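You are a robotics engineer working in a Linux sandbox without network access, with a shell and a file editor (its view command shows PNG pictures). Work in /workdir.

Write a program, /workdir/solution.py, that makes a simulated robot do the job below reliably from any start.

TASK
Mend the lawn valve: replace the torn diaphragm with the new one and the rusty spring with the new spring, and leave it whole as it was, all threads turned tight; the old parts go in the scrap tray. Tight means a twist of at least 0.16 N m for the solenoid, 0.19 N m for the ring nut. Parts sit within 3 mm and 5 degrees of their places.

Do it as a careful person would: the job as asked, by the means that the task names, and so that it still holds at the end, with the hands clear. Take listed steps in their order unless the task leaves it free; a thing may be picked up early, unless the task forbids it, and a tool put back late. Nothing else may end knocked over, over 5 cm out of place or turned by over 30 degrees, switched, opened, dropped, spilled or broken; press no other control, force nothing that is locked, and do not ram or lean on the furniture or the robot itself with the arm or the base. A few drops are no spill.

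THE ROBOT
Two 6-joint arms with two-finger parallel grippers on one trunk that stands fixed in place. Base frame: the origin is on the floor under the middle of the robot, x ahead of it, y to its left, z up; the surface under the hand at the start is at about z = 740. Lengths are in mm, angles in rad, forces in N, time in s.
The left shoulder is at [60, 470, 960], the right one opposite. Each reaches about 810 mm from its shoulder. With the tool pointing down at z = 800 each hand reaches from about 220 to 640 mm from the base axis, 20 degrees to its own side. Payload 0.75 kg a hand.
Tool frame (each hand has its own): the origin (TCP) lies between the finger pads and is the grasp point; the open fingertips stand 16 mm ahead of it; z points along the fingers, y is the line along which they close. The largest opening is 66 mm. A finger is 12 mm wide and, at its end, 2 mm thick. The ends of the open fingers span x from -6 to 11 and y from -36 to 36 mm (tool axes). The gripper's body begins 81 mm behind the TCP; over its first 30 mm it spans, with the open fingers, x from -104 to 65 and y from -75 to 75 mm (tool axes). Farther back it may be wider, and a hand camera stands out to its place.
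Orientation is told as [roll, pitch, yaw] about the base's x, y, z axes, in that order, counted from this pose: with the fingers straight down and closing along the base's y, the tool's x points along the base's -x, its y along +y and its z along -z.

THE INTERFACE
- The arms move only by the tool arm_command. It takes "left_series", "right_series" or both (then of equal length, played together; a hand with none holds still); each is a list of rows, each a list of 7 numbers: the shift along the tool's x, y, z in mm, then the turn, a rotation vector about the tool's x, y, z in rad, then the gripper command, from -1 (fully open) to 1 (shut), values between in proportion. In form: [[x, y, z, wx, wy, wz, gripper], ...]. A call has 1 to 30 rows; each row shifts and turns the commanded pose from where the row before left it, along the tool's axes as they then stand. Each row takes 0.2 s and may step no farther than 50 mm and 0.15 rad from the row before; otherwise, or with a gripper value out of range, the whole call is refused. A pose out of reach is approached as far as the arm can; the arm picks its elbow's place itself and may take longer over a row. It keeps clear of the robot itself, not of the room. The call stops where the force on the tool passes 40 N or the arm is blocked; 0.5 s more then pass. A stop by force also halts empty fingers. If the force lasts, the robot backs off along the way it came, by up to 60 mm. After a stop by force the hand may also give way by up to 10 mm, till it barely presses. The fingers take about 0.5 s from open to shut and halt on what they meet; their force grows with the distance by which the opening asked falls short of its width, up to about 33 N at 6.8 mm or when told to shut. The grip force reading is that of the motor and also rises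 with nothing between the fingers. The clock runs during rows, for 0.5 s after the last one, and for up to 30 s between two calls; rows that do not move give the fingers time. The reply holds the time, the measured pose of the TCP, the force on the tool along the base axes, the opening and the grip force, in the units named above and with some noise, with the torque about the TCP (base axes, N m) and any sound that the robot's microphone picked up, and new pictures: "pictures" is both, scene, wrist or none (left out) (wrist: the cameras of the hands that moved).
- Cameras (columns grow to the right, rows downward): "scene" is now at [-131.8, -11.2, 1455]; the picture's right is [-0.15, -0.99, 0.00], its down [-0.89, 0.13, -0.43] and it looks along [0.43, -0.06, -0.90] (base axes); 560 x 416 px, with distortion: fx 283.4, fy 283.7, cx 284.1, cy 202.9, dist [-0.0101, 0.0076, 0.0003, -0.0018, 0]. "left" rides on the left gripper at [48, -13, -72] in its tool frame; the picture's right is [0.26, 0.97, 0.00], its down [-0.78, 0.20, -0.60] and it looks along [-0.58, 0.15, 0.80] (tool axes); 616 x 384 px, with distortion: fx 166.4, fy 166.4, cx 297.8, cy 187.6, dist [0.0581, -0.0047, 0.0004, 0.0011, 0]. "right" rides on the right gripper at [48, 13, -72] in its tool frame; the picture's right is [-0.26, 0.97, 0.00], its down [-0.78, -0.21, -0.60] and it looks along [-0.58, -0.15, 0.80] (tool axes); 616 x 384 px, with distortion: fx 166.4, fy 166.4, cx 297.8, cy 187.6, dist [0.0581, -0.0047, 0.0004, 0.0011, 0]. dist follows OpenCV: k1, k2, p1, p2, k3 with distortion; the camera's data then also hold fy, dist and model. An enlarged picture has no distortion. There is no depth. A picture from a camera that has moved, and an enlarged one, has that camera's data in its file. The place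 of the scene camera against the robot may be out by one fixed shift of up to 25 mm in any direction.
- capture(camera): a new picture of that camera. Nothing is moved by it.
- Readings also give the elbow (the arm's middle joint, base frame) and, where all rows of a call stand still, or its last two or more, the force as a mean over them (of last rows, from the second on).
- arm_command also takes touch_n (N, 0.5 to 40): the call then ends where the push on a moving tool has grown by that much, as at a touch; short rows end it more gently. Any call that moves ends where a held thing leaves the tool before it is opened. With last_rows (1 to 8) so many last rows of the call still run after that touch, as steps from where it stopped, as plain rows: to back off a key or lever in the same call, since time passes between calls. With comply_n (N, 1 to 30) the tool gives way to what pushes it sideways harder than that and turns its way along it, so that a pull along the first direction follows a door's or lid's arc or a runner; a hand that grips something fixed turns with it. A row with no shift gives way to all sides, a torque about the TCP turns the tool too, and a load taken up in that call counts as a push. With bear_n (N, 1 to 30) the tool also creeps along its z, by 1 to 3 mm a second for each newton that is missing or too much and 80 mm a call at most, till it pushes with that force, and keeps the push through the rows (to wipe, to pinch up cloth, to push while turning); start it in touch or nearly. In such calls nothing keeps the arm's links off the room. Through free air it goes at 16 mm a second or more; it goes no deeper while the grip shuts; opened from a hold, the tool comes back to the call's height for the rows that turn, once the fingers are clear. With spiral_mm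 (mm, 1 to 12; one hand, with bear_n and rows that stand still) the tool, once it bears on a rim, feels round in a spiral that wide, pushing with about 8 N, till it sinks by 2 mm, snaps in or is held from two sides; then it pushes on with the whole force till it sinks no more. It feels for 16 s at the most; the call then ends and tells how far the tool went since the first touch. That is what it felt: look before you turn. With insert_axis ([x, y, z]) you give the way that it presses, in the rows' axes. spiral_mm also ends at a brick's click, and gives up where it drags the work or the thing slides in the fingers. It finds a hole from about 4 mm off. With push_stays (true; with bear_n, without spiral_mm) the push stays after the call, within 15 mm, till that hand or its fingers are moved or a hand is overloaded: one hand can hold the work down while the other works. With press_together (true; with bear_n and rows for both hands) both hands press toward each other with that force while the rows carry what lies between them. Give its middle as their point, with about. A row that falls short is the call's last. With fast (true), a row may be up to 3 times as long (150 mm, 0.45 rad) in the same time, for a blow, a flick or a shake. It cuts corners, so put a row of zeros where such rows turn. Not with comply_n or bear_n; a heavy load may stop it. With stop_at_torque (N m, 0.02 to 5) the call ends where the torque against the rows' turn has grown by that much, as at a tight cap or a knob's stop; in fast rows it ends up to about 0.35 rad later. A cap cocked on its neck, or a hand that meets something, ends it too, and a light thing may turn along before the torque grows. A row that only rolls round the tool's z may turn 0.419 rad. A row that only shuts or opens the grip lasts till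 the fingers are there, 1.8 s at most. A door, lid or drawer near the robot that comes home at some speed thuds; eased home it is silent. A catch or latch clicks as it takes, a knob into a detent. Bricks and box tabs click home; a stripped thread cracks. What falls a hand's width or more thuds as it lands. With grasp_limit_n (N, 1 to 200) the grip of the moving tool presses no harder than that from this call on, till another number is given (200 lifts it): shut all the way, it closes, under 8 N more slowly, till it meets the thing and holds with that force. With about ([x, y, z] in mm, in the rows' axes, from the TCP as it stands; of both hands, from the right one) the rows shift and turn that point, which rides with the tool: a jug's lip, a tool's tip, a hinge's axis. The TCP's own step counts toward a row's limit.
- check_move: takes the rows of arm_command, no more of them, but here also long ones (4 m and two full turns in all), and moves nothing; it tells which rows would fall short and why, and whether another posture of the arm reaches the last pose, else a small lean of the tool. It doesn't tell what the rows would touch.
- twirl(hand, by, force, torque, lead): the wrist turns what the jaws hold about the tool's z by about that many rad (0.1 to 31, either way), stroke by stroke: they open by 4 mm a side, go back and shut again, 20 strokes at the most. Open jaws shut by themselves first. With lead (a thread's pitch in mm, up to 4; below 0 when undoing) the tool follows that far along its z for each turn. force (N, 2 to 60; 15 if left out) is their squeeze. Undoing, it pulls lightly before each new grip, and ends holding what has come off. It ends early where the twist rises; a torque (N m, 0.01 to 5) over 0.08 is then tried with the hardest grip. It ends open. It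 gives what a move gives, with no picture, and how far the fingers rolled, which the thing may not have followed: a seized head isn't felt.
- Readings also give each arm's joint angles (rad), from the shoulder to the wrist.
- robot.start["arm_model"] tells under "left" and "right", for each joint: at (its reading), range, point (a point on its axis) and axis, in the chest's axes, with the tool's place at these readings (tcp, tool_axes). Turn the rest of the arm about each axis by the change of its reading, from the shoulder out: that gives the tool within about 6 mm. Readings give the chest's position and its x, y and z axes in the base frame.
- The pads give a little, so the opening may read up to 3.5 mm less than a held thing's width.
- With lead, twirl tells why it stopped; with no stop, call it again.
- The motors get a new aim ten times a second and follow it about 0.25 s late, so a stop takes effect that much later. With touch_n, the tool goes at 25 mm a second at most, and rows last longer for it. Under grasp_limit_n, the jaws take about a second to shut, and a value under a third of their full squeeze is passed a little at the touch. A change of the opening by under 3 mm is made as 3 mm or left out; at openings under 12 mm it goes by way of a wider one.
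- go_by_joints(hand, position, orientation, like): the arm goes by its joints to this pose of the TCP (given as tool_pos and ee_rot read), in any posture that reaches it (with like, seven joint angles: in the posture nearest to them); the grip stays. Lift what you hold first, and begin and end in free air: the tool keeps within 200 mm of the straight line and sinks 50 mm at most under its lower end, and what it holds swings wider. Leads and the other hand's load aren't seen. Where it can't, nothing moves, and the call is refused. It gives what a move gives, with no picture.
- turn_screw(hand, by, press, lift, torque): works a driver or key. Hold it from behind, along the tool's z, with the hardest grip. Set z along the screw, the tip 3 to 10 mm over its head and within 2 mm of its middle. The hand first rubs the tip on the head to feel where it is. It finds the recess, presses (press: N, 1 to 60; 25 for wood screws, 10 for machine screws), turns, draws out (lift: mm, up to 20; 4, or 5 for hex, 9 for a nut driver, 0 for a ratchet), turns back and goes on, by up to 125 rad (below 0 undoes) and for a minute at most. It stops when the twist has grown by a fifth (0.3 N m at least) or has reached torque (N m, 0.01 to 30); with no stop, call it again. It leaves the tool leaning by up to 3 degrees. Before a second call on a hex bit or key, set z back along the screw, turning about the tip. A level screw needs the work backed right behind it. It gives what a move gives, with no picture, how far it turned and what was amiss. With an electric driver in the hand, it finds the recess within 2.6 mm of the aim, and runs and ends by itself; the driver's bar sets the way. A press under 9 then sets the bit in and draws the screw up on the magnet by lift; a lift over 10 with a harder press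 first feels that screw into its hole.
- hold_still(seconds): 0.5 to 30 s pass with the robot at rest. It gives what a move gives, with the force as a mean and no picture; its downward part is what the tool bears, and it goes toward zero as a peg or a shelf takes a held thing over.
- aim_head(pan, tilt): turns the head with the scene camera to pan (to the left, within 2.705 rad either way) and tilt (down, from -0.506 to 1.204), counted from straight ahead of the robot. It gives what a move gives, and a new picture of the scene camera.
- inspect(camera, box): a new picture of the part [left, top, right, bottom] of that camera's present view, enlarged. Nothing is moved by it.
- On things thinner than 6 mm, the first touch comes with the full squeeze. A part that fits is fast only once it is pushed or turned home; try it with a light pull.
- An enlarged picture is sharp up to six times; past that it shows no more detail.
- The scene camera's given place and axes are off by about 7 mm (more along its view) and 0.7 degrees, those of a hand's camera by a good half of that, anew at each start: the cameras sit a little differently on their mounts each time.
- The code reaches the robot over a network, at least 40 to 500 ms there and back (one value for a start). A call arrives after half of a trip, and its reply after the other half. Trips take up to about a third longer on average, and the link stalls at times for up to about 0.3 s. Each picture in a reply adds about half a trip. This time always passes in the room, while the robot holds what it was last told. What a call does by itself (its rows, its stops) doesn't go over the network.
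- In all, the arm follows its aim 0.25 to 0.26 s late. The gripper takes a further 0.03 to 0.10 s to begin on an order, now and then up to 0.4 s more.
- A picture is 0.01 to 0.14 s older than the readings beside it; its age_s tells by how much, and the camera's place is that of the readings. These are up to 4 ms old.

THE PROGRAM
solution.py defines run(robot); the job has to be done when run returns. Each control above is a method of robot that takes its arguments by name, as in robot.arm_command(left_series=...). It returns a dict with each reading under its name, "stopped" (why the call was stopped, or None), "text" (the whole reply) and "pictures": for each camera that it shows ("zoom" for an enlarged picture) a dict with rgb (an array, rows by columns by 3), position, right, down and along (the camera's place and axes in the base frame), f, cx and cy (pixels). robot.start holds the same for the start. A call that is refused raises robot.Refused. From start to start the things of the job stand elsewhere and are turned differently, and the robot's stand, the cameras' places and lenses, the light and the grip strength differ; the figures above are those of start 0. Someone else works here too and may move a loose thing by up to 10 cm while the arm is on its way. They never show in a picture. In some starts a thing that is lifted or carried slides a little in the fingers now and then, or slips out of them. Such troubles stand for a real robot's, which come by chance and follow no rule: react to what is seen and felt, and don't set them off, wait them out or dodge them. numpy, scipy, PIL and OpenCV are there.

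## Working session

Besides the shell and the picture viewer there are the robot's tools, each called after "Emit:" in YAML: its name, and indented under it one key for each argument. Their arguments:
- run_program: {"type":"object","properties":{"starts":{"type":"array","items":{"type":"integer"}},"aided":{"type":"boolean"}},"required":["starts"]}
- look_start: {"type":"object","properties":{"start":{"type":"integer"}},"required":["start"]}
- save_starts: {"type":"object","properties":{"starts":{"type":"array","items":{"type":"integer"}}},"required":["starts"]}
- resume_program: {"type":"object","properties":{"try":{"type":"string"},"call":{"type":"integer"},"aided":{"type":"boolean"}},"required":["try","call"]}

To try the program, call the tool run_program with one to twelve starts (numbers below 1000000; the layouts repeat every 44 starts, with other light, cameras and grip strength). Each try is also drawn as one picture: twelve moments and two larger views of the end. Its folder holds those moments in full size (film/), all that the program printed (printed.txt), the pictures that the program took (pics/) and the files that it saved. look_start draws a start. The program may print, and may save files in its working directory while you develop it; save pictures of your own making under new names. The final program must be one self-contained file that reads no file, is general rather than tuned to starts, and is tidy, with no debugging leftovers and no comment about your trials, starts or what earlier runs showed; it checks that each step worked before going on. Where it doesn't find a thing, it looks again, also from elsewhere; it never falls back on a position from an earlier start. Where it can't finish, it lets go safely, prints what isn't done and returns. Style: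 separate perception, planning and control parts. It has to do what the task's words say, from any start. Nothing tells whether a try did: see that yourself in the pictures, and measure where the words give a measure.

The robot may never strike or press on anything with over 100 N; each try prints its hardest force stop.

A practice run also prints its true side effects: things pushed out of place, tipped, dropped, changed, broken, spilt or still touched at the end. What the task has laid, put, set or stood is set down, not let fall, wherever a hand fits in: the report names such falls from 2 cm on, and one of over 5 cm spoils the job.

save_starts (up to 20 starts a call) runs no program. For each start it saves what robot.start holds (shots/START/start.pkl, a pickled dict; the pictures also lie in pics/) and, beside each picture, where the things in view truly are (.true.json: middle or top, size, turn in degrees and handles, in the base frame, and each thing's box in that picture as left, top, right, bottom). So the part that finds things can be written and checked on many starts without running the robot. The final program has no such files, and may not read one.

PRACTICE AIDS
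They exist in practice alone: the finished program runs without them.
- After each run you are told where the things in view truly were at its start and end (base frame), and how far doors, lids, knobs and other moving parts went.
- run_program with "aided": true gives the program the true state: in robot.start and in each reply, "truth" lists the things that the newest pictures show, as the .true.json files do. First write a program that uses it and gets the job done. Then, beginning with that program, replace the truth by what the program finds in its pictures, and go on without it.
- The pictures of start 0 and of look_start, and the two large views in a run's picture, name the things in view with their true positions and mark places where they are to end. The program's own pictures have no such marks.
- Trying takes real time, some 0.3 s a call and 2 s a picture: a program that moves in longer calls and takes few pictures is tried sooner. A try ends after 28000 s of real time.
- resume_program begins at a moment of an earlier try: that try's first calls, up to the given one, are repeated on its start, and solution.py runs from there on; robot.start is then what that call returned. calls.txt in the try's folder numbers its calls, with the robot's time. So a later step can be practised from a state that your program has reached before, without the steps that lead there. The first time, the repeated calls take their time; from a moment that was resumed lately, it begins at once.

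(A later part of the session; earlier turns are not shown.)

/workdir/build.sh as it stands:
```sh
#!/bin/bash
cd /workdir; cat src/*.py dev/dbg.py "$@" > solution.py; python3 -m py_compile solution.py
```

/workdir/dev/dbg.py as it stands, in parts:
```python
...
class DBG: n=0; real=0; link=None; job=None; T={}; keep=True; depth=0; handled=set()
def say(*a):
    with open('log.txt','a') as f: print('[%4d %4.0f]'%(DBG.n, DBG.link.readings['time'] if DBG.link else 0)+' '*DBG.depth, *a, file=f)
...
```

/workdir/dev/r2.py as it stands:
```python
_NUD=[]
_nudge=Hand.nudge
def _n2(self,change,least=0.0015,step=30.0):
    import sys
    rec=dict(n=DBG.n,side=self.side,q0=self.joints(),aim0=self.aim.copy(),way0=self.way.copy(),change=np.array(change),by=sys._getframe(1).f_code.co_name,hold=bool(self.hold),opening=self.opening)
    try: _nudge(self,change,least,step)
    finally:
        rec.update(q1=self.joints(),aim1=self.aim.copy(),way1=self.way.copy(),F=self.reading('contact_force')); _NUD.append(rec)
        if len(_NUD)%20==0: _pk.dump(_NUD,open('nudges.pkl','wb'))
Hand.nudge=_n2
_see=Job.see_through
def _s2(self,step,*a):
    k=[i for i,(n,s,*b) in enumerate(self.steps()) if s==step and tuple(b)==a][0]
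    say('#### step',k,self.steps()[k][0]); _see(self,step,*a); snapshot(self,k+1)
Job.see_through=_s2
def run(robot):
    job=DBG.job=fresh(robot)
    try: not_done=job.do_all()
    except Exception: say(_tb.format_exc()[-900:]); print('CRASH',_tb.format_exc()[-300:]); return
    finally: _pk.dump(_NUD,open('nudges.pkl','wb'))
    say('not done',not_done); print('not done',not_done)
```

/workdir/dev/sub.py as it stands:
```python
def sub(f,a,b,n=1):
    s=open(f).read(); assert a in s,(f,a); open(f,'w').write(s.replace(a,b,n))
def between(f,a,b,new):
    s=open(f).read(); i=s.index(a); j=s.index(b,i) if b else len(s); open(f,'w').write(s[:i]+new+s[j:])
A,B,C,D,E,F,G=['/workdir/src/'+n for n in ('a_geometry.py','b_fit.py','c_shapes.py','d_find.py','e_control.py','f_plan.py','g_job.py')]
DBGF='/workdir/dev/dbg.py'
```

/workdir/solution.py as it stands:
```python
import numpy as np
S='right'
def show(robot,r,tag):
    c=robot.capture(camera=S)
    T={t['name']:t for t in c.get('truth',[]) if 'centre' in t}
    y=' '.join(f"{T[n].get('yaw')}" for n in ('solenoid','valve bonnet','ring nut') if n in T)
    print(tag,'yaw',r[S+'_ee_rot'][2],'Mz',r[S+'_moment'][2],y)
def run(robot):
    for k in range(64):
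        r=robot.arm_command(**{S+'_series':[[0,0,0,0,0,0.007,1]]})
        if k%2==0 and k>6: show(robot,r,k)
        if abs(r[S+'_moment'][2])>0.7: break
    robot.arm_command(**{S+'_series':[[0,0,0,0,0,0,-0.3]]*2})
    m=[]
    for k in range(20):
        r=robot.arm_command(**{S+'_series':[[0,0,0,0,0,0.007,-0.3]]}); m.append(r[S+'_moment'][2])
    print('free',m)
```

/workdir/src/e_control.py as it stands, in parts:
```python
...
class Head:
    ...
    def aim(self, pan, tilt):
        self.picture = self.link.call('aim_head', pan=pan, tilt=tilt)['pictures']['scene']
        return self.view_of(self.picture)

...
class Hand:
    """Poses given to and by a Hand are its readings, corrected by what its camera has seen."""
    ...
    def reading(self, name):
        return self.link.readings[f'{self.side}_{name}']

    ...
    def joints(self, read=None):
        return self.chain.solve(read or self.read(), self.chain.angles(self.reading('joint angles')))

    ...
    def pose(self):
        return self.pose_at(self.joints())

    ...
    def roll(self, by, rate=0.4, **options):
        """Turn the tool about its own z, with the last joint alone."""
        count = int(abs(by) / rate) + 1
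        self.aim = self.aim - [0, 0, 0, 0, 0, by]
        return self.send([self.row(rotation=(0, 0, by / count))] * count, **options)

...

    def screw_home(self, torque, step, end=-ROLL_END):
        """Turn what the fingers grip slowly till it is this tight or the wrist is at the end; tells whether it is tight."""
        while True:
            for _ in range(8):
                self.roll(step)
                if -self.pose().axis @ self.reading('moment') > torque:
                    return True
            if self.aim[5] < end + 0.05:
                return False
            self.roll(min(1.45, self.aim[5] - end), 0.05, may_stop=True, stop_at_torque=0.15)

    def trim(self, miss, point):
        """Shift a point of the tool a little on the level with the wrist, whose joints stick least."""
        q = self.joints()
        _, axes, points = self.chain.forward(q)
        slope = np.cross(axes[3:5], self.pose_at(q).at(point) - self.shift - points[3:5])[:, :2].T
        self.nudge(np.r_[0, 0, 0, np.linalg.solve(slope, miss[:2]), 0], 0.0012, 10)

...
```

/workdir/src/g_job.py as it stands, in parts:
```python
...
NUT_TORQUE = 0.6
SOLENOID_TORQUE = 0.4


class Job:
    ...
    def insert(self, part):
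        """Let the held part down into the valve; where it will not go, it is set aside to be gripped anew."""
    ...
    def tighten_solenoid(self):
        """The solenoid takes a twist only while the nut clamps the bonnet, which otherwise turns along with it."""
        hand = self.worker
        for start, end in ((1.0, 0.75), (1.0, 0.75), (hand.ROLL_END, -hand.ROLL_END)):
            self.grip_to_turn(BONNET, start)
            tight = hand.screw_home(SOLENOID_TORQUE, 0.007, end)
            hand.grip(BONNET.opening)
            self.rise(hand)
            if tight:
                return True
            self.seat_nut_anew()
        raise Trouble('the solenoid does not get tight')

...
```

```bash
cd /workdir; cat > dev/p2.py <<'EOF'
S='right'
def show(robot,tag):
    c=robot.capture(camera=S)
    T={t['name']:t for t in c.get('truth',[]) if 'centre' in t}
    print(tag,' '.join(f"{T[n].get('yaw')}" for n in ('solenoid','valve bonnet','ring nut') if n in T))
def run(robot):
    r=robot.start
    print(r[S+'_gripper_width'],r[S+'_contact_force'],r[S+'_moment'])
    show(robot,'now')
EOF
cp dev/p2.py solution.py
```

```text
(no output)
```

Emit:
resume_program:
  try: "052_start318"
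  call: 644
  aided: true

```text
start 318: the program ran to its end; ended at 712 s after 1 calls; force stops 0; side effects: none; picture: runs/055_start318/film.png
truly, at the start (base frame, mm): lawn valve body middle [407.0, -16.0, 775.0], turned -86.0 degrees; new diaphragm middle [481.0, 249.0, 750.0], turned -92.0 degrees; new spring middle [490.0, 392.0, 751.0], turned 33.0 degrees; valve bonnet middle [407.0, -16.0, 823.0], turned -86.0 degrees; solenoid middle [407.0, -16.0, 856.0], turned -86.0 degrees; ring nut middle [407.0, -16.0, 810.0], turned -86.0 degrees; scrap top [294.0, -274.0, 744.0], turned -110.0 degrees; diffuser middle [260.0, -100.0, 752.0], turned -79.0 degrees; scrap tray middle [294.0, -274.0, 754.0], turned -110.0 degrees; diffuser middle [460.0, -420.0, 752.0], turned -4.0 degrees; leaflet middle [690.0, 24.0, 873.0], turned -91.0 degrees
truly, at the end (base frame, mm): lawn valve body middle [406.0, -16.0, 775.0], turned -85.0 degrees; new diaphragm middle [406.0, -16.0, 809.0], turned 126.0 degrees; valve bonnet middle [406.0, -16.0, 823.0], turned -82.0 degrees; solenoid middle [406.0, -16.0, 856.0], turned -79.0 degrees; ring nut middle [406.0, -16.0, 810.0], turned 86.0 degrees; torn diaphragm middle [300.0, -238.0, 754.0], turned -44.0 degrees; rusty spring middle [276.0, -298.0, 755.0], turned -60.0 degrees; scrap top [294.0, -273.0, 744.0], turned -110.0 degrees; diffuser middle [260.0, -100.0, 752.0], turned -79.0 degrees; leaflet middle [690.0, 24.0, 873.0], turned -91.0 degrees; valve spares board middle [379.0, 421.0, 744.0], turned -107.0 degrees; scrap tray middle [294.0, -273.0, 754.0], turned -110.0 degrees; diffuser middle [460.0, -420.0, 752.0], turned -4.0 degrees
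47.9 [-4.8, -6.4, -2.0] [0.0, 0.04, 0.02]
now -79.0 -82.0 86.0
```

Emit:
resume_program:
  try: "052_start318"
  call: 549
  aided: true

```text
start 318: the program ran to its end; ended at 592 s after 1 calls; force stops 0; side effects: none; picture: runs/056_start318/film.png
truly, at the start (base frame, mm): lawn valve body middle [407.0, -16.0, 775.0], turned -86.0 degrees; new diaphragm middle [481.0, 249.0, 750.0], turned -92.0 degrees; new spring middle [490.0, 392.0, 751.0], turned 33.0 degrees; valve bonnet middle [407.0, -16.0, 823.0], turned -86.0 degrees; solenoid middle [407.0, -16.0, 856.0], turned -86.0 degrees; ring nut middle [407.0, -16.0, 810.0], turned -86.0 degrees; scrap top [294.0, -274.0, 744.0], turned -110.0 degrees; diffuser middle [260.0, -100.0, 752.0], turned -79.0 degrees; scrap tray middle [294.0, -274.0, 754.0], turned -110.0 degrees; diffuser middle [460.0, -420.0, 752.0], turned -4.0 degrees; leaflet middle [690.0, 24.0, 873.0], turned -91.0 degrees
truly, at the end (base frame, mm): lawn valve body middle [406.0, -16.0, 775.0], turned -85.0 degrees; new diaphragm middle [406.0, -16.0, 810.0], turned 127.0 degrees; valve bonnet middle [406.0, -16.0, 823.0], turned -82.0 degrees; solenoid middle [406.0, -16.0, 856.0], turned -79.0 degrees; ring nut middle [406.0, -16.0, 819.0], turned 145.0 degrees; torn diaphragm middle [300.0, -238.0, 754.0], turned -44.0 degrees; rusty spring middle [276.0, -298.0, 755.0], turned -60.0 degrees; scrap top [294.0, -273.0, 744.0], turned -110.0 degrees; diffuser middle [260.0, -100.0, 752.0], turned -79.0 degrees; valve spares board middle [379.0, 421.0, 744.0], turned -107.0 degrees; leaflet middle [690.0, 24.0, 873.0], turned -91.0 degrees; scrap tray middle [294.0, -273.0, 754.0], turned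 -110.0 degrees; diffuser middle [460.0, -420.0, 752.0], turned -4.0 degrees
47.6 [8.0, 10.9, 0.9] [-0.03, 0.1, -0.08]
now -79.0 -82.0 145.0
```

```bash
cd /workdir && python3 - <<'EOF'
L=[l.split() for l in open('runs/052_start318/calls.txt')]
last=0
out=[]
for l in L:
    n,t,name=int(l[0]),float(l[1]),l[3]
    if 40<=n<200 or 470<n<512: out.append(f'{n}:{name[:3]}{t-last:.1f}')
    last=t
print(' '.join(out))
EOF
ls runs/052_start318/pics | grep png | tr '\n' ' '
```

```text
40:ins0.2 41:ins0.2 42:ins0.5 43:ins0.3 44:ins0.3 45:ins0.4 46:ins0.3 47:ins0.4 48:ins0.3 49:ins0.5 50:ins0.3 51:go_1.1 52:arm2.0 53:arm0.8 54:cap0.1 55:ins0.4 56:ins0.4 57:ins0.3 58:arm2.1 59:cap0.1 60:ins0.5 61:ins0.3 62:ins0.3 63:arm3.1 64:cap0.3 65:ins0.4 66:ins0.4 67:ins0.3 68:go_1.1 69:arm4.9 70:arm0.8 71:cap0.1 72:ins0.4 73:ins0.4 74:ins0.3 75:arm2.1 76:cap0.1 77:ins0.4 78:arm5.3 79:go_0.8 80:arm3.4 81:ins0.1 82:arm0.9 83:arm0.9 84:ins0.1 85:arm2.3 86:ins0.1 87:arm1.0 88:go_0.9 89:arm6.7 90:arm1.0 91:ins0.1 92:arm1.3 93:ins0.2 94:arm1.7 95:arm0.8 96:arm0.9 97:arm1.1 98:arm0.8 99:arm0.8 100:arm0.9 101:arm0.8 102:arm1.0 103:arm0.8 104:arm0.9 105:arm0.8 106:arm1.4 107:arm3.4 108:arm1.4 109:arm1.3 110:arm2.6 111:ins0.1 112:arm1.9 113:arm1.3 114:arm0.8 115:arm0.8 116:arm1.1 117:arm0.8 118:arm0.8 119:arm0.9 120:arm1.2 121:arm0.8 122:arm2.0 123:arm3.5 124:arm1.6 125:arm1.2 126:arm2.7 127:ins0.1 128:arm1.8 129:arm1.0 130:arm1.0 131:arm1.1 132:arm1.0 133:arm1.0 134:arm0.9 135:arm0.8 136:arm0.8 137:arm0.8 138:arm1.5 139:arm3.4 140:arm1.4 141:arm1.3 142:arm2.6 143:ins0.1 144:arm1.7 145:arm0.9 146:arm1.2 147:arm0.8 148:arm0.8 149:arm1.1 150:arm0.8 151:arm1.9 152:arm3.4 153:arm1.3 154:arm1.8 155:go_0.9 156:arm6.6 157:arm2.2 158:ins0.1 159:arm1.0 160:ins0.1 161:arm0.9 162:arm0.9 163:arm0.8 164:arm1.4 165:arm0.8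 166:arm0.9 167:arm2.0 168:arm1.0 169:arm1.0 170:arm1.1 171:ins0.1 172:che0.2 173:arm2.3 174:arm1.4 175:ins0.1 176:arm1.3 177:arm0.8 178:arm0.9 179:arm0.9 180:arm0.8 181:arm0.9 182:arm0.8 183:arm0.8 184:arm0.9 185:arm1.4 186:arm1.4 187:arm1.5 188:go_0.8 189:arm2.4 190:ins0.2 191:arm1.3 192:ins0.1 193:arm1.2 194:arm1.0 195:arm2.3 196:arm1.1 197:arm1.0 198:arm0.8 199:arm1.3 471:arm0.8 472:arm0.9 473:arm1.4 474:arm0.8 475:arm1.2 476:arm0.8 477:arm0.9 478:arm0.8 479:arm0.8 480:arm0.8 481:arm1.5 482:arm1.4 483:arm1.6 484:ins0.1 485:arm2.1 486:ins0.1 487:ins0.3 488:arm1.3 489:ins0.1 490:arm1.1 491:arm0.9 492:arm0.8 493:arm1.0 494:arm0.9 495:arm0.8 496:arm0.8 497:arm0.8 498:arm1.1 499:arm0.8 500:arm0.8 501:arm0.8 502:arm0.9 503:arm1.0 504:arm1.1 505:arm0.8 506:ins0.1 507:ins0.3 508:arm1.3 509:ins0.1 510:arm1.3 511:arm0.9
000_left.png 000_right.png 000_scene.png 004_scene.png 005_zoom.png 010_zoom.png 011_zoom.png 013_right.png 015_right.png 018_right.png 024_zoom.png 025_zoom.png 028_left.png 030_left.png 033_left.png 036_scene.png 037_zoom.png 038_zoom.png 039_zoom.png 040_scene.png 041_zoom.png 042_zoom.png 043_zoom.png 044_zoom.png 045_scene.png 046_zoom.png 047_zoom.png 048_zoom.png 049_zoom.png 050_zoom.png 051_zoom.png 052_zoom.png 053_zoom.png 054_zoom.png 055_zoom.png 056_zoom.png 057_zoom.png 062_left.png 063_zoom.png 064_zoom.png 065_zoom.png 067_left.png 068_zoom.png 069_zoom.png 070_zoom.png 073_left.png 074_zoom.png 075_zoom.png 076_zoom.png 082_left.png 083_zoom.png 084_zoom.png 085_zoom.png 087_left.png 088_zoom.png 093_zoom.png 097_zoom.png 099_zoom.png 106_zoom.png 108_zoom.png 129_zoom.png 148_zoom.png 167_zoom.png 184_zoom.png 186_zoom.png 198_zoom.png 202_zoom.png 219_zoom.png 221_zoom.png 229_zoom.png 233_right.png 237_zoom.png 251_right.png 252_zoom.png 255_zoom.png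 257_zoom.png 276_zoom.png 280_right.png 284_zoom.png 300_right.png 301_zoom.png 308_zoom.png 310_zoom.png 315_zoom.png 317_zoom.png 332_zoom.png 336_zoom.png 355_zoom.png 357_zoom.png 374_zoom.png 376_zoom.png 377_zoom.png 380_zoom.png 409_zoom.png 410_zoom.png 412_zoom.png 420_zoom.png 422_zoom.png 427_zoom.png 429_zoom.png 437_zoom.png 441_zoom.png 460_zoom.png 462_zoom.png 475_zoom.png 477_zoom.png 478_zoom.png 480_zoom.png 499_zoom.png 500_zoom.png 502_zoom.png 509_zoom.png 511_zoom.png 529_zoom.png 531_zoom.png 532_zoom.png 534_zoom.png 552_zoom.png 553_zoom.png 555_zoom.png 577_zoom.png 578_zoom.png 580_zoom.png 593_zoom.png 594_zoom.png 596_zoom.png 599_zoom.png 601_zoom.png 618_zoom.png 631_zoom.png 647_zoom.png 675_zoom.png 677_zoom.png 703_zoom.png 704_zoom.png 706_zoom.png 
```

Emit:
resume_program:
  try: "052_start318"
  call: 154
  aided: true

```text
start 318: the program ran to its end; ended at 179 s after 1 calls; force stops 0; side effects: none; picture: runs/057_start318/film.png
truly, at the start (base frame, mm): lawn valve body middle [407.0, -16.0, 775.0], turned -86.0 degrees; new diaphragm middle [481.0, 249.0, 750.0], turned -92.0 degrees; new spring middle [490.0, 392.0, 751.0], turned 33.0 degrees; valve bonnet middle [407.0, -16.0, 823.0], turned -86.0 degrees; solenoid middle [407.0, -16.0, 856.0], turned -86.0 degrees; ring nut middle [407.0, -16.0, 810.0], turned -86.0 degrees; scrap top [294.0, -274.0, 744.0], turned -110.0 degrees; diffuser middle [260.0, -100.0, 752.0], turned -79.0 degrees; scrap tray middle [294.0, -274.0, 754.0], turned -110.0 degrees; diffuser middle [460.0, -420.0, 752.0], turned -4.0 degrees; leaflet middle [690.0, 24.0, 873.0], turned -91.0 degrees
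truly, at the end (base frame, mm): lawn valve body middle [406.0, -16.0, 775.0], turned -85.0 degrees; new diaphragm middle [481.0, 249.0, 750.0], turned -92.0 degrees; new spring middle [490.0, 392.0, 751.0], turned 33.0 degrees; valve bonnet middle [406.0, -16.0, 823.0], turned -85.0 degrees; solenoid middle [406.0, -16.0, 856.0], turned -85.0 degrees; ring nut middle [406.0, -16.0, 819.0], turned 90.0 degrees; scrap top [294.0, -274.0, 744.0], turned -110.0 degrees; diffuser middle [260.0, -100.0, 752.0], turned -79.0 degrees; valve spares board middle [379.0, 421.0, 744.0], turned -107.0 degrees; leaflet middle [690.0, 24.0, 873.0], turned -91.0 degrees; scrap tray middle [294.0, -274.0, 754.0], turned -110.0 degrees; diffuser middle [460.0, -420.0, 752.0], turned -4.0 degrees
66.1 [7.3, 10.1, -0.2] [-0.03, 0.06, -0.03]
now -85.0 -85.0 90.0
```

Emit:
resume_program:
  try: "052_start318"
  call: 509
  aided: true

```text
start 318: the program ran to its end; ended at 558 s after 1 calls; force stops 0; side effects: sv solenoid is still touched; sv nut does not stay where it was left; picture: runs/058_start318/film.png
truly, at the start (base frame, mm): lawn valve body middle [407.0, -16.0, 775.0], turned -86.0 degrees; new diaphragm middle [481.0, 249.0, 750.0], turned -92.0 degrees; new spring middle [490.0, 392.0, 751.0], turned 33.0 degrees; valve bonnet middle [407.0, -16.0, 823.0], turned -86.0 degrees; solenoid middle [407.0, -16.0, 856.0], turned -86.0 degrees; ring nut middle [407.0, -16.0, 810.0], turned -86.0 degrees; scrap top [294.0, -274.0, 744.0], turned -110.0 degrees; diffuser middle [260.0, -100.0, 752.0], turned -79.0 degrees; scrap tray middle [294.0, -274.0, 754.0], turned -110.0 degrees; diffuser middle [460.0, -420.0, 752.0], turned -4.0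 degrees; leaflet middle [690.0, 24.0, 873.0], turned -91.0 degrees
truly, at the end (base frame, mm): lawn valve body middle [406.0, -16.0, 775.0], turned -85.0 degrees; new diaphragm middle [406.0, -16.0, 810.0], turned 126.0 degrees; new spring middle [406.0, -15.0, 816.0], turned -107.0 degrees; valve bonnet middle [406.0, -12.0, 858.0], turned -78.0 degrees; solenoid middle [405.0, -12.0, 890.0], turned -78.0 degrees; ring nut middle [407.0, -11.0, 845.0], turned 97.0 degrees; torn diaphragm middle [300.0, -238.0, 754.0], turned -44.0 degrees; rusty spring middle [276.0, -298.0, 755.0], turned -60.0 degrees; scrap top [294.0, -273.0, 744.0], turned -110.0 degrees; diffuser middle [260.0, -100.0, 752.0], turned -79.0 degrees; valve spares board middle [379.0, 421.0, 744.0], turned -107.0 degrees; leaflet middle [690.0, 24.0, 873.0], turned -91.0 degrees; scrap tray middle [294.0, -273.0, 754.0], turned -110.0 degrees; diffuser middle [460.0, -420.0, 752.0], turned -4.0 degrees
26.6 [1.4, 1.1, 1.1] [-0.1, 0.02, -0.08]
now -78.0 -78.0 97.0
```

Emit:
resume_program:
  try: "052_start318"
  call: 527
  aided: true

```text
start 318: the program ran to its end; ended at 574 s after 1 calls; force stops 0; side effects: sv solenoid is still touched; picture: runs/059_start318/film.png
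truly, at the start (base frame, mm): lawn valve body middle [407.0, -16.0, 775.0], turned -86.0 degrees; new diaphragm middle [481.0, 249.0, 750.0], turned -92.0 degrees; new spring middle [490.0, 392.0, 751.0], turned 33.0 degrees; valve bonnet middle [407.0, -16.0, 823.0], turned -86.0 degrees; solenoid middle [407.0, -16.0, 856.0], turned -86.0 degrees; ring nut middle [407.0, -16.0, 810.0], turned -86.0 degrees; scrap top [294.0, -274.0, 744.0], turned -110.0 degrees; diffuser middle [260.0, -100.0, 752.0], turned -79.0 degrees; scrap tray middle [294.0, -274.0, 754.0], turned -110.0 degrees; diffuser middle [460.0, -420.0, 752.0], turned -4.0 degrees; leaflet middle [690.0, 24.0, 873.0], turned -91.0 degrees
truly, at the end (base frame, mm): lawn valve body middle [406.0, -16.0, 775.0], turned -85.0 degrees; valve bonnet middle [405.0, -17.0, 837.0], turned -79.0 degrees; solenoid middle [404.0, -17.0, 869.0], turned -79.0 degrees; ring nut middle [406.0, -17.0, 824.0], turned 97.0 degrees; torn diaphragm middle [300.0, -238.0, 754.0], turned -44.0 degrees; rusty spring middle [276.0, -298.0, 755.0], turned -60.0 degrees; scrap top [294.0, -273.0, 744.0], turned -110.0 degrees; diffuser middle [260.0, -100.0, 752.0], turned -79.0 degrees; leaflet middle [690.0, 24.0, 873.0], turned -91.0 degrees; valve spares board middle [379.0, 421.0, 744.0], turned -107.0 degrees; scrap tray middle [294.0, -273.0, 754.0], turned -110.0 degrees; diffuser middle [460.0, -420.0, 752.0], turned -4.0 degrees
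26.6 [-5.3, -7.3, -1.3] [-0.06, 0.08, -0.04]
now -79.0 -79.0 97.0
```

```bash
cd /workdir && python3 - <<'EOF'
import sys; sys.path.insert(0,'dev')
from sub import *
between(E,'    def screw_home(','    def trim(','''    def twist_to(self, torque, step, count):
        """Turn what the fingers grip by so many fine steps at most, till it is this tight; tells whether it is."""
        for _ in range(count):
            self.roll(step)
            if -self.pose().axis @ self.reading('moment') > torque:
                return True
        return False

    def screw_home(self, torque, step, end=-ROLL_END):
        """Turn what the fingers grip slowly till it is this tight or the wrist is at the end; tells whether it is tight."""
        while not self.twist_to(torque, step, 8):
            if self.aim[5] < end + 0.05:
                return False
            self.roll(min(1.45, self.aim[5] - end), 0.05, may_stop=True, stop_at_torque=0.15)
        return True

''')
sub(G,'''SOLENOID_TORQUE = 0.4
''','''SOLENOID_TORQUE = 0.4
SOLENOID_HOME = 0.5     # more than its thread's drag takes, so that it is on its seat
''')
sub(G,'''            tight = hand.screw_home(SOLENOID_TORQUE, 0.007, end)
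''','''            tight = hand.screw_home(SOLENOID_TORQUE, 0.007, end)
            if tight:
                hand.twist_to(SOLENOID_HOME, 0.005, 30)
''')
EOF
cat >> dev/dbg.py <<'EOF'
_tw=Hand.twist_to
def _tw2(self,torque,step,count):
    n=DBG.n; q=self.joints()[5]; r=_tw(self,torque,step,count)
    if count>8: say('twist_to',r,DBG.n-n,'calls Mz',self.reading('moment')[2],'turned %.1f deg'%np.degrees(q-self.joints()[5]))
    return r
Hand.twist_to=_tw2
EOF
python3 dev/unused.py; ./build.sh dev/r2.py; mkdir -p dev/src_060; cp src/*.py dev/src_060/; python3 -c "print([(n,n%44) for n in range(412,424)])"
```

```text
unused defs ['run']
unused stores ['_']
longest 131 lines 2099
[(412, 16), (413, 17), (414, 18), (415, 19), (416, 20), (417, 21), (418, 22), (419, 23), (420, 24), (421, 25), (422, 26), (423, 27)]
```

Emit:
run_program:
  starts: [412,413,414,415,416,417,418,419,420,421,422,423]
  aided: true

```text
start 412: the program ran to its end; ended at 716 s after 604 calls; force stops 0; side effects: none; picture: runs/060_start412/film.png
truly, at the start (base frame, mm): lawn valve body middle [462.0, 34.0, 775.0], turned -116.0 degrees; new diaphragm middle [542.0, 377.0, 750.0], turned -16.0 degrees; new spring middle [309.0, 251.0, 760.0], turned 14.0 degrees; valve bonnet middle [462.0, 34.0, 823.0], turned -116.0 degrees; solenoid middle [462.0, 34.0, 856.0], turned -116.0 degrees; ring nut middle [462.0, 34.0, 810.0], turned -116.0 degrees; scrap top [343.0, -279.0, 744.0], turned -83.0 degrees; diffuser middle [310.0, -150.0, 752.0], turned -79.0 degrees; valve spares board middle [389.0, 296.0, 744.0], turned -113.0 degrees; scrap tray middle [343.0, -279.0, 754.0], turned -83.0 degrees
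truly, at the end (base frame, mm): lawn valve body middle [440.0, 57.0, 775.0], turned -117.0 degrees; new spring middle [440.0, 57.0, 815.0], turned 36.0 degrees; valve bonnet middle [441.0, 57.0, 823.0], turned -112.0 degrees; solenoid middle [441.0, 57.0, 856.0], turned -112.0 degrees; ring nut middle [440.0, 57.0, 810.0], turned 9.0 degrees; torn diaphragm middle [331.0, -250.0, 754.0], turned -175.0 degrees; rusty spring middle [341.0, -316.0, 755.0], turned 171.0 degrees; scrap top [343.0, -279.0, 744.0], turned -83.0 degrees; scrap tray middle [343.0, -279.0, 754.0], turned -83.0 degrees; diffuser middle [510.0, -470.0, 752.0], turned -4.0 degrees; valve spares board middle [389.0, 296.0, 744.0], turned -113.0 degrees; carbon mini cartridge middle [630.0, -510.0, 783.0], turned 10.0 degrees; diffuser middle [310.0, -150.0, 752.0], turned -79.0 degrees
not done []

start 413: the program ran to its end; ended at 712 s after 626 calls; force stops 0; side effects: none; picture: runs/060_start413/film.png
truly, at the start (base frame, mm): lawn valve body middle [485.0, 79.0, 775.0], turned -97.0 degrees; new diaphragm middle [231.0, 251.0, 758.0], turned 74.0 degrees; new spring middle [301.0, 88.0, 751.0], turned 171.0 degrees; valve bonnet middle [485.0, 79.0, 823.0], turned -97.0 degrees; solenoid middle [485.0, 79.0, 856.0], turned -97.0 degrees; ring nut middle [485.0, 79.0, 810.0], turned -97.0 degrees; scrap top [638.0, -253.0, 744.0], turned -33.0 degrees; valve spares board middle [215.0, 202.0, 744.0], turned -31.0 degrees; diffuser middle [537.0, -170.0, 752.0], turned -34.0 degrees; leaflet middle [746.0, 248.0, 873.0], turned -31.0 degrees; scrap tray middle [638.0, -253.0, 754.0], turned -33.0 degrees
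truly, at the end (base frame, mm): lawn valve body middle [485.0, 79.0, 775.0], turned -97.0 degrees; new diaphragm middle [485.0, 79.0, 809.0], turned -114.0 degrees; valve bonnet middle [485.0, 79.0, 823.0], turned -94.0 degrees; solenoid middle [485.0, 79.0, 856.0], turned -94.0 degrees; ring nut middle [485.0, 79.0, 810.0], turned 27.0 degrees; torn diaphragm middle [605.0, -261.0, 754.0], turned -96.0 degrees; rusty spring middle [600.0, -206.0, 754.0], turned 171.0 degrees; scrap top [634.0, -251.0, 744.0], turned -33.0 degrees; orange plug middle [453.0, 613.0, 755.0], turned -94.0 degrees; orange plug middle [479.0, 638.0, 755.0], turned -11.0 degrees; orange lead middle [537.0, 554.0, 752.0]; green plug middle [502.0, 661.0, 755.0], turned -48.0 degrees; valve spares board middle [215.0, 202.0, 744.0], turned -31.0 degrees; green plug middle [527.0, 686.0, 755.0], turned 44.0 degrees; green lead middle [585.0, 603.0, 752.0]; second lead board middle [573.0, 615.0, 744.0], turned -45.0 degrees
not done []

start 414: the program ran to its end; ended at 684 s after 644 calls; force stops 0; side effects: none; picture: runs/060_start414/film.png
truly, at the start (base frame, mm): lawn valve body middle [488.0, 102.0, 775.0], turned -81.0 degrees; new diaphragm middle [241.0, 330.0, 755.0], turned -96.0 degrees; new spring middle [505.0, 337.0, 751.0], turned -38.0 degrees; valve bonnet middle [488.0, 102.0, 823.0], turned -81.0 degrees; solenoid middle [488.0, 102.0, 856.0], turned -81.0 degrees; ring nut middle [488.0, 102.0, 810.0], turned -81.0 degrees; scrap top [387.0, -218.0, 744.0], turned -52.0 degrees; diffuser middle [260.0, -50.0, 752.0], turned -79.0 degrees; valve spares board middle [351.0, 365.0, 744.0], turned -122.0 degrees; scrap tray middle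 [387.0, -218.0, 754.0], turned -52.0 degrees; leaflet middle [713.0, 93.0, 873.0], turned -96.0 degrees
truly, at the end (base frame, mm): lawn valve body middle [488.0, 102.0, 775.0], turned -81.0 degrees; new diaphragm middle [488.0, 102.0, 809.0], turned 45.0 degrees; valve bonnet middle [489.0, 102.0, 823.0], turned -83.0 degrees; solenoid middle [489.0, 102.0, 856.0], turned -83.0 degrees; ring nut middle [488.0, 102.0, 810.0], turned 22.0 degrees; torn diaphragm middle [377.0, -192.0, 753.0], turned -111.0 degrees; rusty spring middle [383.0, -226.0, 755.0], turned -169.0 degrees; scrap top [385.0, -219.0, 744.0], turned -52.0 degrees; valve spares board middle [351.0, 365.0, 744.0], turned -122.0 degrees; diffuser middle [460.0, -370.0, 752.0], turned -4.0 degrees; carbon mini cartridge middle [580.0, -410.0, 783.0], turned 10.0 degrees; scrap tray middle [385.0, -219.0, 754.0], turned -52.0 degrees
not done []

start 415: the program ran to its end; ended at 854 s after 535 calls; force stops 0; side effects: none; picture: runs/060_start415/film.png
truly, at the start (base frame, mm): lawn valve body middle [382.0, 22.0, 775.0], turned -61.0 degrees; new diaphragm middle [437.0, 318.0, 750.0], turned 82.0 degrees; new spring middle [254.0, 238.0, 760.0], turned -151.0 degrees; valve bonnet middle [382.0, 22.0, 823.0], turned -61.0 degrees; solenoid middle [382.0, 22.0, 856.0], turned -61.0 degrees; ring nut middle [382.0, 22.0, 810.0], turned -61.0 degrees; scrap top [367.0, -333.0, 744.0], turned -68.0 degrees; scrap tray middle [367.0, -333.0, 754.0], turned -68.0 degrees; diffuser middle [210.0, -150.0, 752.0], turned -79.0 degrees; valve spares board middle [291.0, 304.0, 744.0], turned -98.0 degrees; diffuser middle [410.0, -470.0, 752.0], turned -4.0 degrees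; leaflet middle [645.0, -26.0, 873.0], turned -89.0 degrees; carbon mini cartridge middle [530.0, -510.0, 783.0], turned 10.0 degrees
truly, at the end (base frame, mm): lawn valve body middle [382.0, 23.0, 775.0], turned -61.0 degrees; new spring middle [382.0, 23.0, 815.0], turned -40.0 degrees; valve bonnet middle [382.0, 23.0, 823.0], turned -68.0 degrees; solenoid middle [382.0, 23.0, 856.0], turned -68.0 degrees; ring nut middle [382.0, 23.0, 810.0], turned 54.0 degrees; torn diaphragm middle [359.0, -304.0, 754.0], turned 164.0 degrees; rusty spring middle [358.0, -339.0, 755.0], turned 173.0 degrees; scrap top [367.0, -333.0, 744.0], turned -68.0 degrees; diffuser middle [410.0, -470.0, 752.0], turned -4.0 degrees; scrap tray middle [367.0, -333.0, 754.0], turned -68.0 degrees; valve spares board middle [291.0, 304.0, 744.0], turned -98.0 degrees; carbon mini cartridge middle [530.0, -510.0, 783.0], turned 10.0 degrees; diffuser middle [210.0, -150.0, 752.0], turned -79.0 degrees
not done []

start 416: the program ran to its end; ended at 699 s after 538 calls; force stops 0; side effects: none; picture: runs/060_start416/film.png
truly, at the start (base frame, mm): lawn valve body middle [375.0, 76.0, 775.0], turned -54.0 degrees; new diaphragm middle [288.0, 427.0, 758.0], turned -143.0 degrees; new spring middle [379.0, 388.0, 751.0], turned 33.0 degrees; valve bonnet middle [375.0, 76.0, 823.0], turned -54.0 degrees; solenoid middle [375.0, 76.0, 856.0], turned -54.0 degrees; ring nut middle [375.0, 76.0, 810.0], turned -54.0 degrees; scrap top [354.0, -220.0, 744.0], turned -56.0 degrees; diffuser middle [210.0, -50.0, 752.0], turned -79.0 degrees; scrap tray middle [354.0, -220.0, 754.0], turned -56.0 degrees; valve spares board middle [242.0, 395.0, 744.0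], turned -82.0 degrees; leaflet middle [643.0, 107.0, 873.0], turned -79.0 degrees; diffuser middle [410.0, -370.0, 752.0], turned -4.0 degrees; carbon mini cartridge middle [530.0, -410.0, 783.0], turned 10.0 degrees
truly, at the end (base frame, mm): lawn valve body middle [375.0, 76.0, 775.0], turned -54.0 degrees; new diaphragm middle [375.0, 76.0, 809.0], turned -112.0 degrees; valve bonnet middle [375.0, 76.0, 823.0], turned -51.0 degrees; solenoid middle [375.0, 76.0, 856.0], turned -51.0 degrees; ring nut middle [375.0, 76.0, 810.0], turned 52.0 degrees; torn diaphragm middle [382.0, -239.0, 754.0], turned 105.0 degrees; rusty spring middle [348.0, -225.0, 755.0], turned -175.0 degrees; scrap top [356.0, -219.0, 744.0], turned -56.0 degrees; valve spares board middle [242.0, 394.0, 744.0], turned -82.0 degrees; diffuser middle [410.0, -370.0, 752.0], turned -4.0 degrees; carbon mini cartridge middle [530.0, -410.0, 783.0], turned 10.0 degrees; scrap tray middle [356.0, -219.0, 754.0], turned -56.0 degrees
not done []

start 417: the program ran to its end; ended at 842 s after 715 calls; force stops 0; side effects: none; picture: runs/060_start417/film.png
truly, at the start (base frame, mm): lawn valve body middle [482.0, 200.0, 775.0], turned -72.0 degrees; new diaphragm middle [445.0, 387.0, 758.0], turned -66.0 degrees; new spring middle [531.0, 444.0, 760.0], turned -28.0 degrees; valve bonnet middle [482.0, 200.0, 823.0], turned -72.0 degrees; solenoid middle [482.0, 200.0, 856.0], turned -72.0 degrees; ring nut middle [482.0, 200.0, 810.0], turned -72.0 degrees; scrap top [423.0, -154.0, 744.0], turned -58.0 degrees; diffuser middle [360.0, 0.0, 752.0], turned -79.0 degrees; scrap tray middle [423.0, -154.0, 754.0], turned -58.0 degrees; valve spares board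 middle [505.0, 462.0, 744.0], turned -96.0 degrees; diffuser middle [560.0, -320.0, 752.0], turned -4.0 degrees
truly, at the end (base frame, mm): lawn valve body middle [482.0, 200.0, 775.0], turned -72.0 degrees; new diaphragm middle [482.0, 200.0, 809.0], turned -37.0 degrees; new spring middle [482.0, 200.0, 815.0], turned -8.0 degrees; valve bonnet middle [482.0, 199.0, 823.0], turned -96.0 degrees; solenoid middle [482.0, 199.0, 856.0], turned -96.0 degrees; ring nut middle [482.0, 200.0, 810.0], turned 46.0 degrees; torn diaphragm middle [400.0, -128.0, 754.0], turned -144.0 degrees; rusty spring middle [434.0, -171.0, 755.0], turned -125.0 degrees; scrap top [423.0, -147.0, 744.0], turned -59.0 degrees; valve spares board middle [505.0, 462.0, 744.0], turned -96.0 degrees; diffuser middle [560.0, -320.0, 752.0], turned -4.0 degrees; scrap tray middle [423.0, -147.0, 754.0], turned -59.0 degrees; carbon mini cartridge middle [680.0, -360.0, 783.0], turned 10.0 degrees
Trying again: the left hand did not get within [-1.   0.8  0.9] mm of its place.
not done []

start 418: the program ran to its end; ended at 721 s after 650 calls; force stops 0; side effects: none; picture: runs/060_start418/film.png
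truly, at the start (base frame, mm): lawn valve body middle [418.0, 20.0, 775.0], turned -105.0 degrees; new diaphragm middle [301.0, 282.0, 750.0], turned 56.0 degrees; new spring middle [474.0, 300.0, 760.0], turned 100.0 degrees; valve bonnet middle [418.0, 20.0, 823.0], turned -105.0 degrees; solenoid middle [418.0, 20.0, 856.0], turned -105.0 degrees; ring nut middle [418.0, 20.0, 810.0], turned -105.0 degrees; scrap top [471.0, -256.0, 744.0], turned -117.0 degrees; diffuser middle [310.0, -150.0, 752.0], turned -79.0 degrees; scrap tray middle [471.0, -256.0, 754.0], turned -117.0 degrees; valve spares board middle [449.0, 295.0, 744.0], turned -85.0 degrees
truly, at the end (base frame, mm): lawn valve body middle [418.0, 20.0, 775.0], turned -105.0 degrees; new diaphragm middle [418.0, 20.0, 809.0], turned 78.0 degrees; valve bonnet middle [419.0, 20.0, 823.0], turned -102.0 degrees; solenoid middle [419.0, 20.0, 856.0], turned -102.0 degrees; ring nut middle [418.0, 20.0, 810.0], turned 2.0 degrees; torn diaphragm middle [482.0, -222.0, 753.0], turned 152.0 degrees; rusty spring middle [454.0, -276.0, 755.0], turned 169.0 degrees; scrap top [475.0, -254.0, 744.0], turned -117.0 degrees; diffuser middle [510.0, -470.0, 752.0], turned -4.0 degrees; valve spares board middle [449.0, 295.0, 744.0], turned -85.0 degrees; scrap tray middle [475.0, -254.0, 754.0], turned -117.0 degrees; carbon mini cartridge middle [630.0, -510.0, 783.0], turned 10.0 degrees; diffuser middle [310.0, -150.0, 752.0], turned -79.0 degrees
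not done []

start 419: the program ran to its end; ended at 800 s after 613 calls; force stops 0; side effects: none; picture: runs/060_start419/film.png
truly, at the start (base frame, mm): lawn valve body middle [430.0, -32.0, 775.0], turned -89.0 degrees; new diaphragm middle [436.0, 312.0, 758.0], turned -171.0 degrees; new spring middle [338.0, 324.0, 751.0], turned -89.0 degrees; valve bonnet middle [430.0, -32.0, 823.0], turned -89.0 degrees; solenoid middle [430.0, -32.0, 856.0], turned -89.0 degrees; ring nut middle [430.0, -32.0, 810.0], turned -89.0 degrees; scrap top [361.0, -345.0, 744.0], turned -57.0 degrees; diffuser middle [310.0, -150.0, 752.0], turned -79.0 degrees; scrap tray middle [361.0, -345.0, 754.0], turned -57.0 degrees; valve spares board middle [459.0, 328.0, 744.0], turned -86.0 degrees
truly, at the end (base frame, mm): lawn valve body middle [430.0, -32.0, 775.0], turned -89.0 degrees; new spring middle [431.0, -32.0, 815.0], turned 165.0 degrees; valve bonnet middle [430.0, -32.0, 823.0], turned -85.0 degrees; solenoid middle [430.0, -32.0, 856.0], turned -85.0 degrees; ring nut middle [430.0, -32.0, 810.0], turned 35.0 degrees; torn diaphragm middle [370.0, -381.0, 754.0], turned -11.0 degrees; rusty spring middle [340.0, -323.0, 755.0], turned -75.0 degrees; scrap top [363.0, -344.0, 744.0], turned -57.0 degrees; scrap tray middle [363.0, -344.0, 754.0], turned -57.0 degrees; diffuser middle [510.0, -470.0, 752.0], turned -4.0 degrees; valve spares board middle [459.0, 328.0, 744.0], turned -86.0 degrees; carbon mini cartridge middle [630.0, -510.0, 783.0], turned 10.0 degrees; diffuser middle [310.0, -150.0, 752.0], turned -79.0 degrees
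Trying again: the new diaphragm slipped out of the fingers.
not done []

start 420: the program ran to its end; ended at 707 s after 653 calls; force stops 0; side effects: none; picture: runs/060_start420/film.png
truly, at the start (base frame, mm): lawn valve body middle [450.0, 124.0, 775.0], turned -79.0 degrees; new diaphragm middle [437.0, 349.0, 758.0], turned 46.0 degrees; new spring middle [539.0, 323.0, 750.0], turned -123.0 degrees; valve bonnet middle [450.0, 124.0, 823.0], turned -79.0 degrees; solenoid middle [450.0, 124.0, 856.0], turned -79.0 degrees; ring nut middle [450.0, 124.0, 810.0], turned -79.0 degrees; scrap top [479.0, -247.0, 744.0], turned -117.0 degrees; diffuser middle [310.0, -100.0, 752.0], turned -79.0 degrees; scrap tray middle [479.0, -247.0, 754.0], turned -117.0 degrees; valve spares board middle [459.0, 359.0, 744.0], turned -125.0 degrees
truly, at the end (base frame, mm): lawn valve body middle [449.0, 124.0, 775.0], turned -79.0 degrees; valve bonnet middle [449.0, 124.0, 823.0], turned -71.0 degrees; solenoid middle [449.0, 124.0, 856.0], turned -71.0 degrees; ring nut middle [449.0, 124.0, 810.0], turned 34.0 degrees; torn diaphragm middle [483.0, -211.0, 754.0], turned -169.0 degrees; rusty spring middle [465.0, -268.0, 755.0], turned 175.0 degrees; scrap top [482.0, -245.0, 744.0], turned -117.0 degrees; valve spares board middle [459.0, 359.0, 744.0], turned -125.0 degrees; diffuser middle [510.0, -420.0, 752.0], turned -4.0 degrees; scrap tray middle [482.0, -245.0, 754.0], turned -117.0 degrees; carbon mini cartridge middle [630.0, -460.0, 783.0], turned 10.0 degrees; diffuser middle [310.0, -100.0, 752.0], turned -79.0 degrees
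not done []

start 421: the program ran to its end; ended at 750 s after 598 calls; force stops 0; side effects: none; picture: runs/060_start421/film.png
truly, at the start (base frame, mm): lawn valve body middle [424.0, 84.0, 775.0], turned -143.0 degrees; new diaphragm middle [434.0, 243.0, 750.0], turned -5.0 degrees; new spring middle [285.0, 248.0, 751.0], turned 56.0 degrees; valve bonnet middle [424.0, 84.0, 823.0], turned -143.0 degrees; solenoid middle [424.0, 84.0, 856.0], turned -143.0 degrees; ring nut middle [424.0, 84.0, 810.0], turned -143.0 degrees; scrap top [430.0, -255.0, 744.0], turned -70.0 degrees; diffuser middle [260.0, -100.0, 752.0], turned -79.0 degrees; scrap tray middle [430.0, -255.0, 754.0], turned -70.0 degrees; diffuser middle [460.0, -420.0, 752.0], turned -4.0 degrees; valve spares board middle [349.0, 423.0, 744.0], turned -102.0 degrees; leaflet middle [725.0, 72.0, 873.0], turned -89.0 degrees
truly, at the end (base frame, mm): lawn valve body middle [424.0, 84.0, 775.0], turned -143.0 degrees; new diaphragm middle [424.0, 85.0, 809.0], turned -20.0 degrees; new spring middle [424.0, 85.0, 815.0], turned 21.0 degrees; valve bonnet middle [424.0, 84.0, 823.0], turned -144.0 degrees; solenoid middle [424.0, 84.0, 856.0], turned -144.0 degrees; ring nut middle [424.0, 84.0, 810.0], turned -41.0 degrees; torn diaphragm middle [411.0, -230.0, 754.0], turned 156.0 degrees; rusty spring middle [429.0, -294.0, 755.0], turned 174.0 degrees; scrap top [430.0, -255.0, 744.0], turned -70.0 degrees; valve spares board middle [349.0, 423.0, 744.0], turned -102.0 degrees; diffuser middle [460.0, -420.0, 752.0], turned -4.0 degrees; carbon mini cartridge middle [580.0, -460.0, 783.0], turned 10.0 degrees; scrap tray middle [430.0, -255.0, 754.0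], turned -70.0 degrees; diffuser middle [260.0, -100.0, 752.0], turned -79.0 degrees
Trying again: the torn diaphragm slipped out of the fingers.
not done []

start 422: the program ran to its end; ended at 718 s after 523 calls; force stops 0; side effects: none; picture: runs/060_start422/film.png
truly, at the start (base frame, mm): lawn valve body middle [357.0, -49.0, 775.0], turned -153.0 degrees; new diaphragm middle [317.0, 274.0, 758.0], turned -38.0 degrees; new spring middle [392.0, 217.0, 760.0], turned -34.0 degrees; valve bonnet middle [357.0, -49.0, 823.0], turned -153.0 degrees; solenoid middle [357.0, -49.0, 856.0], turned -153.0 degrees; ring nut middle [357.0, -49.0, 810.0], turned -153.0 degrees; scrap top [346.0, -392.0, 744.0], turned -90.0 degrees; diffuser middle [260.0, -200.0, 752.0], turned -79.0 degrees; scrap tray middle [346.0, -392.0, 754.0], turned -90.0 degrees; valve spares board middle [355.0, 252.0, 744.0], turned -90.0 degrees; leaflet middle [690.0, -109.0, 873.0], turned -88.0 degrees; diffuser middle [460.0, -520.0, 752.0], turned -4.0 degrees
truly, at the end (base frame, mm): lawn valve body middle [356.0, -49.0, 775.0], turned -153.0 degrees; new diaphragm middle [356.0, -49.0, 809.0], turned -33.0 degrees; valve bonnet middle [357.0, -49.0, 823.0], turned -151.0 degrees; solenoid middle [357.0, -49.0, 856.0], turned -151.0 degrees; ring nut middle [356.0, -49.0, 810.0], turned -37.0 degrees; torn diaphragm middle [334.0, -361.0, 754.0], turned 112.0 degrees; rusty spring middle [334.0, -424.0, 755.0], turned 108.0 degrees; scrap top [346.0, -392.0, 744.0], turned -90.0 degrees; scrap tray middle [346.0, -392.0, 754.0], turned -90.0 degrees; diffuser middle [460.0, -520.0, 752.0], turned -4.0 degrees; valve spares board middle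 [355.0, 252.0, 744.0], turned -90.0 degrees; carbon mini cartridge middle [580.0, -560.0, 783.0], turned 10.0 degrees; diffuser middle [260.0, -200.0, 752.0], turned -79.0 degrees
not done []

start 423: the program ran to its end; ended at 643 s after 592 calls; force stops 0; side effects: none; picture: runs/060_start423/film.png
truly, at the start (base frame, mm): lawn valve body middle [434.0, -55.0, 775.0], turned -125.0 degrees; new diaphragm middle [304.0, 343.0, 758.0], turned -121.0 degrees; new spring middle [490.0, 211.0, 751.0], turned -29.0 degrees; valve bonnet middle [434.0, -55.0, 823.0], turned -125.0 degrees; solenoid middle [434.0, -55.0, 856.0], turned -125.0 degrees; ring nut middle [434.0, -55.0, 810.0], turned -125.0 degrees; scrap top [372.0, -290.0, 744.0], turned -94.0 degrees; scrap tray middle [372.0, -290.0, 754.0], turned -94.0 degrees; valve spares board middle [348.0, 289.0, 744.0], turned -64.0 degrees; diffuser middle [260.0, -200.0, 752.0], turned -79.0 degrees; diffuser middle [460.0, -520.0, 752.0], turned -4.0 degrees; leaflet middle [702.0, -75.0, 873.0], turned -89.0 degrees
truly, at the end (base frame, mm): lawn valve body middle [434.0, -55.0, 775.0], turned -125.0 degrees; new diaphragm middle [434.0, -55.0, 809.0], turned 117.0 degrees; valve bonnet middle [434.0, -56.0, 823.0], turned -121.0 degrees; solenoid middle [434.0, -56.0, 856.0], turned -121.0 degrees; ring nut middle [434.0, -55.0, 810.0], turned 3.0 degrees; torn diaphragm middle [357.0, -257.0, 754.0], turned -60.0 degrees; rusty spring middle [366.0, -323.0, 755.0], turned -74.0 degrees; scrap top [372.0, -290.0, 744.0], turned -94.0 degrees; diffuser middle [460.0, -520.0, 752.0], turned -4.0 degrees; scrap tray middle [372.0, -290.0, 754.0], turned -94.0 degrees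; valve spares board middle [348.0, 289.0, 744.0], turned -64.0 degrees; diffuser middle [260.0, -200.0, 752.0], turned -79.0 degrees; carbon mini cartridge middle [580.0, -560.0, 783.0], turned 10.0 degrees
not done []
```

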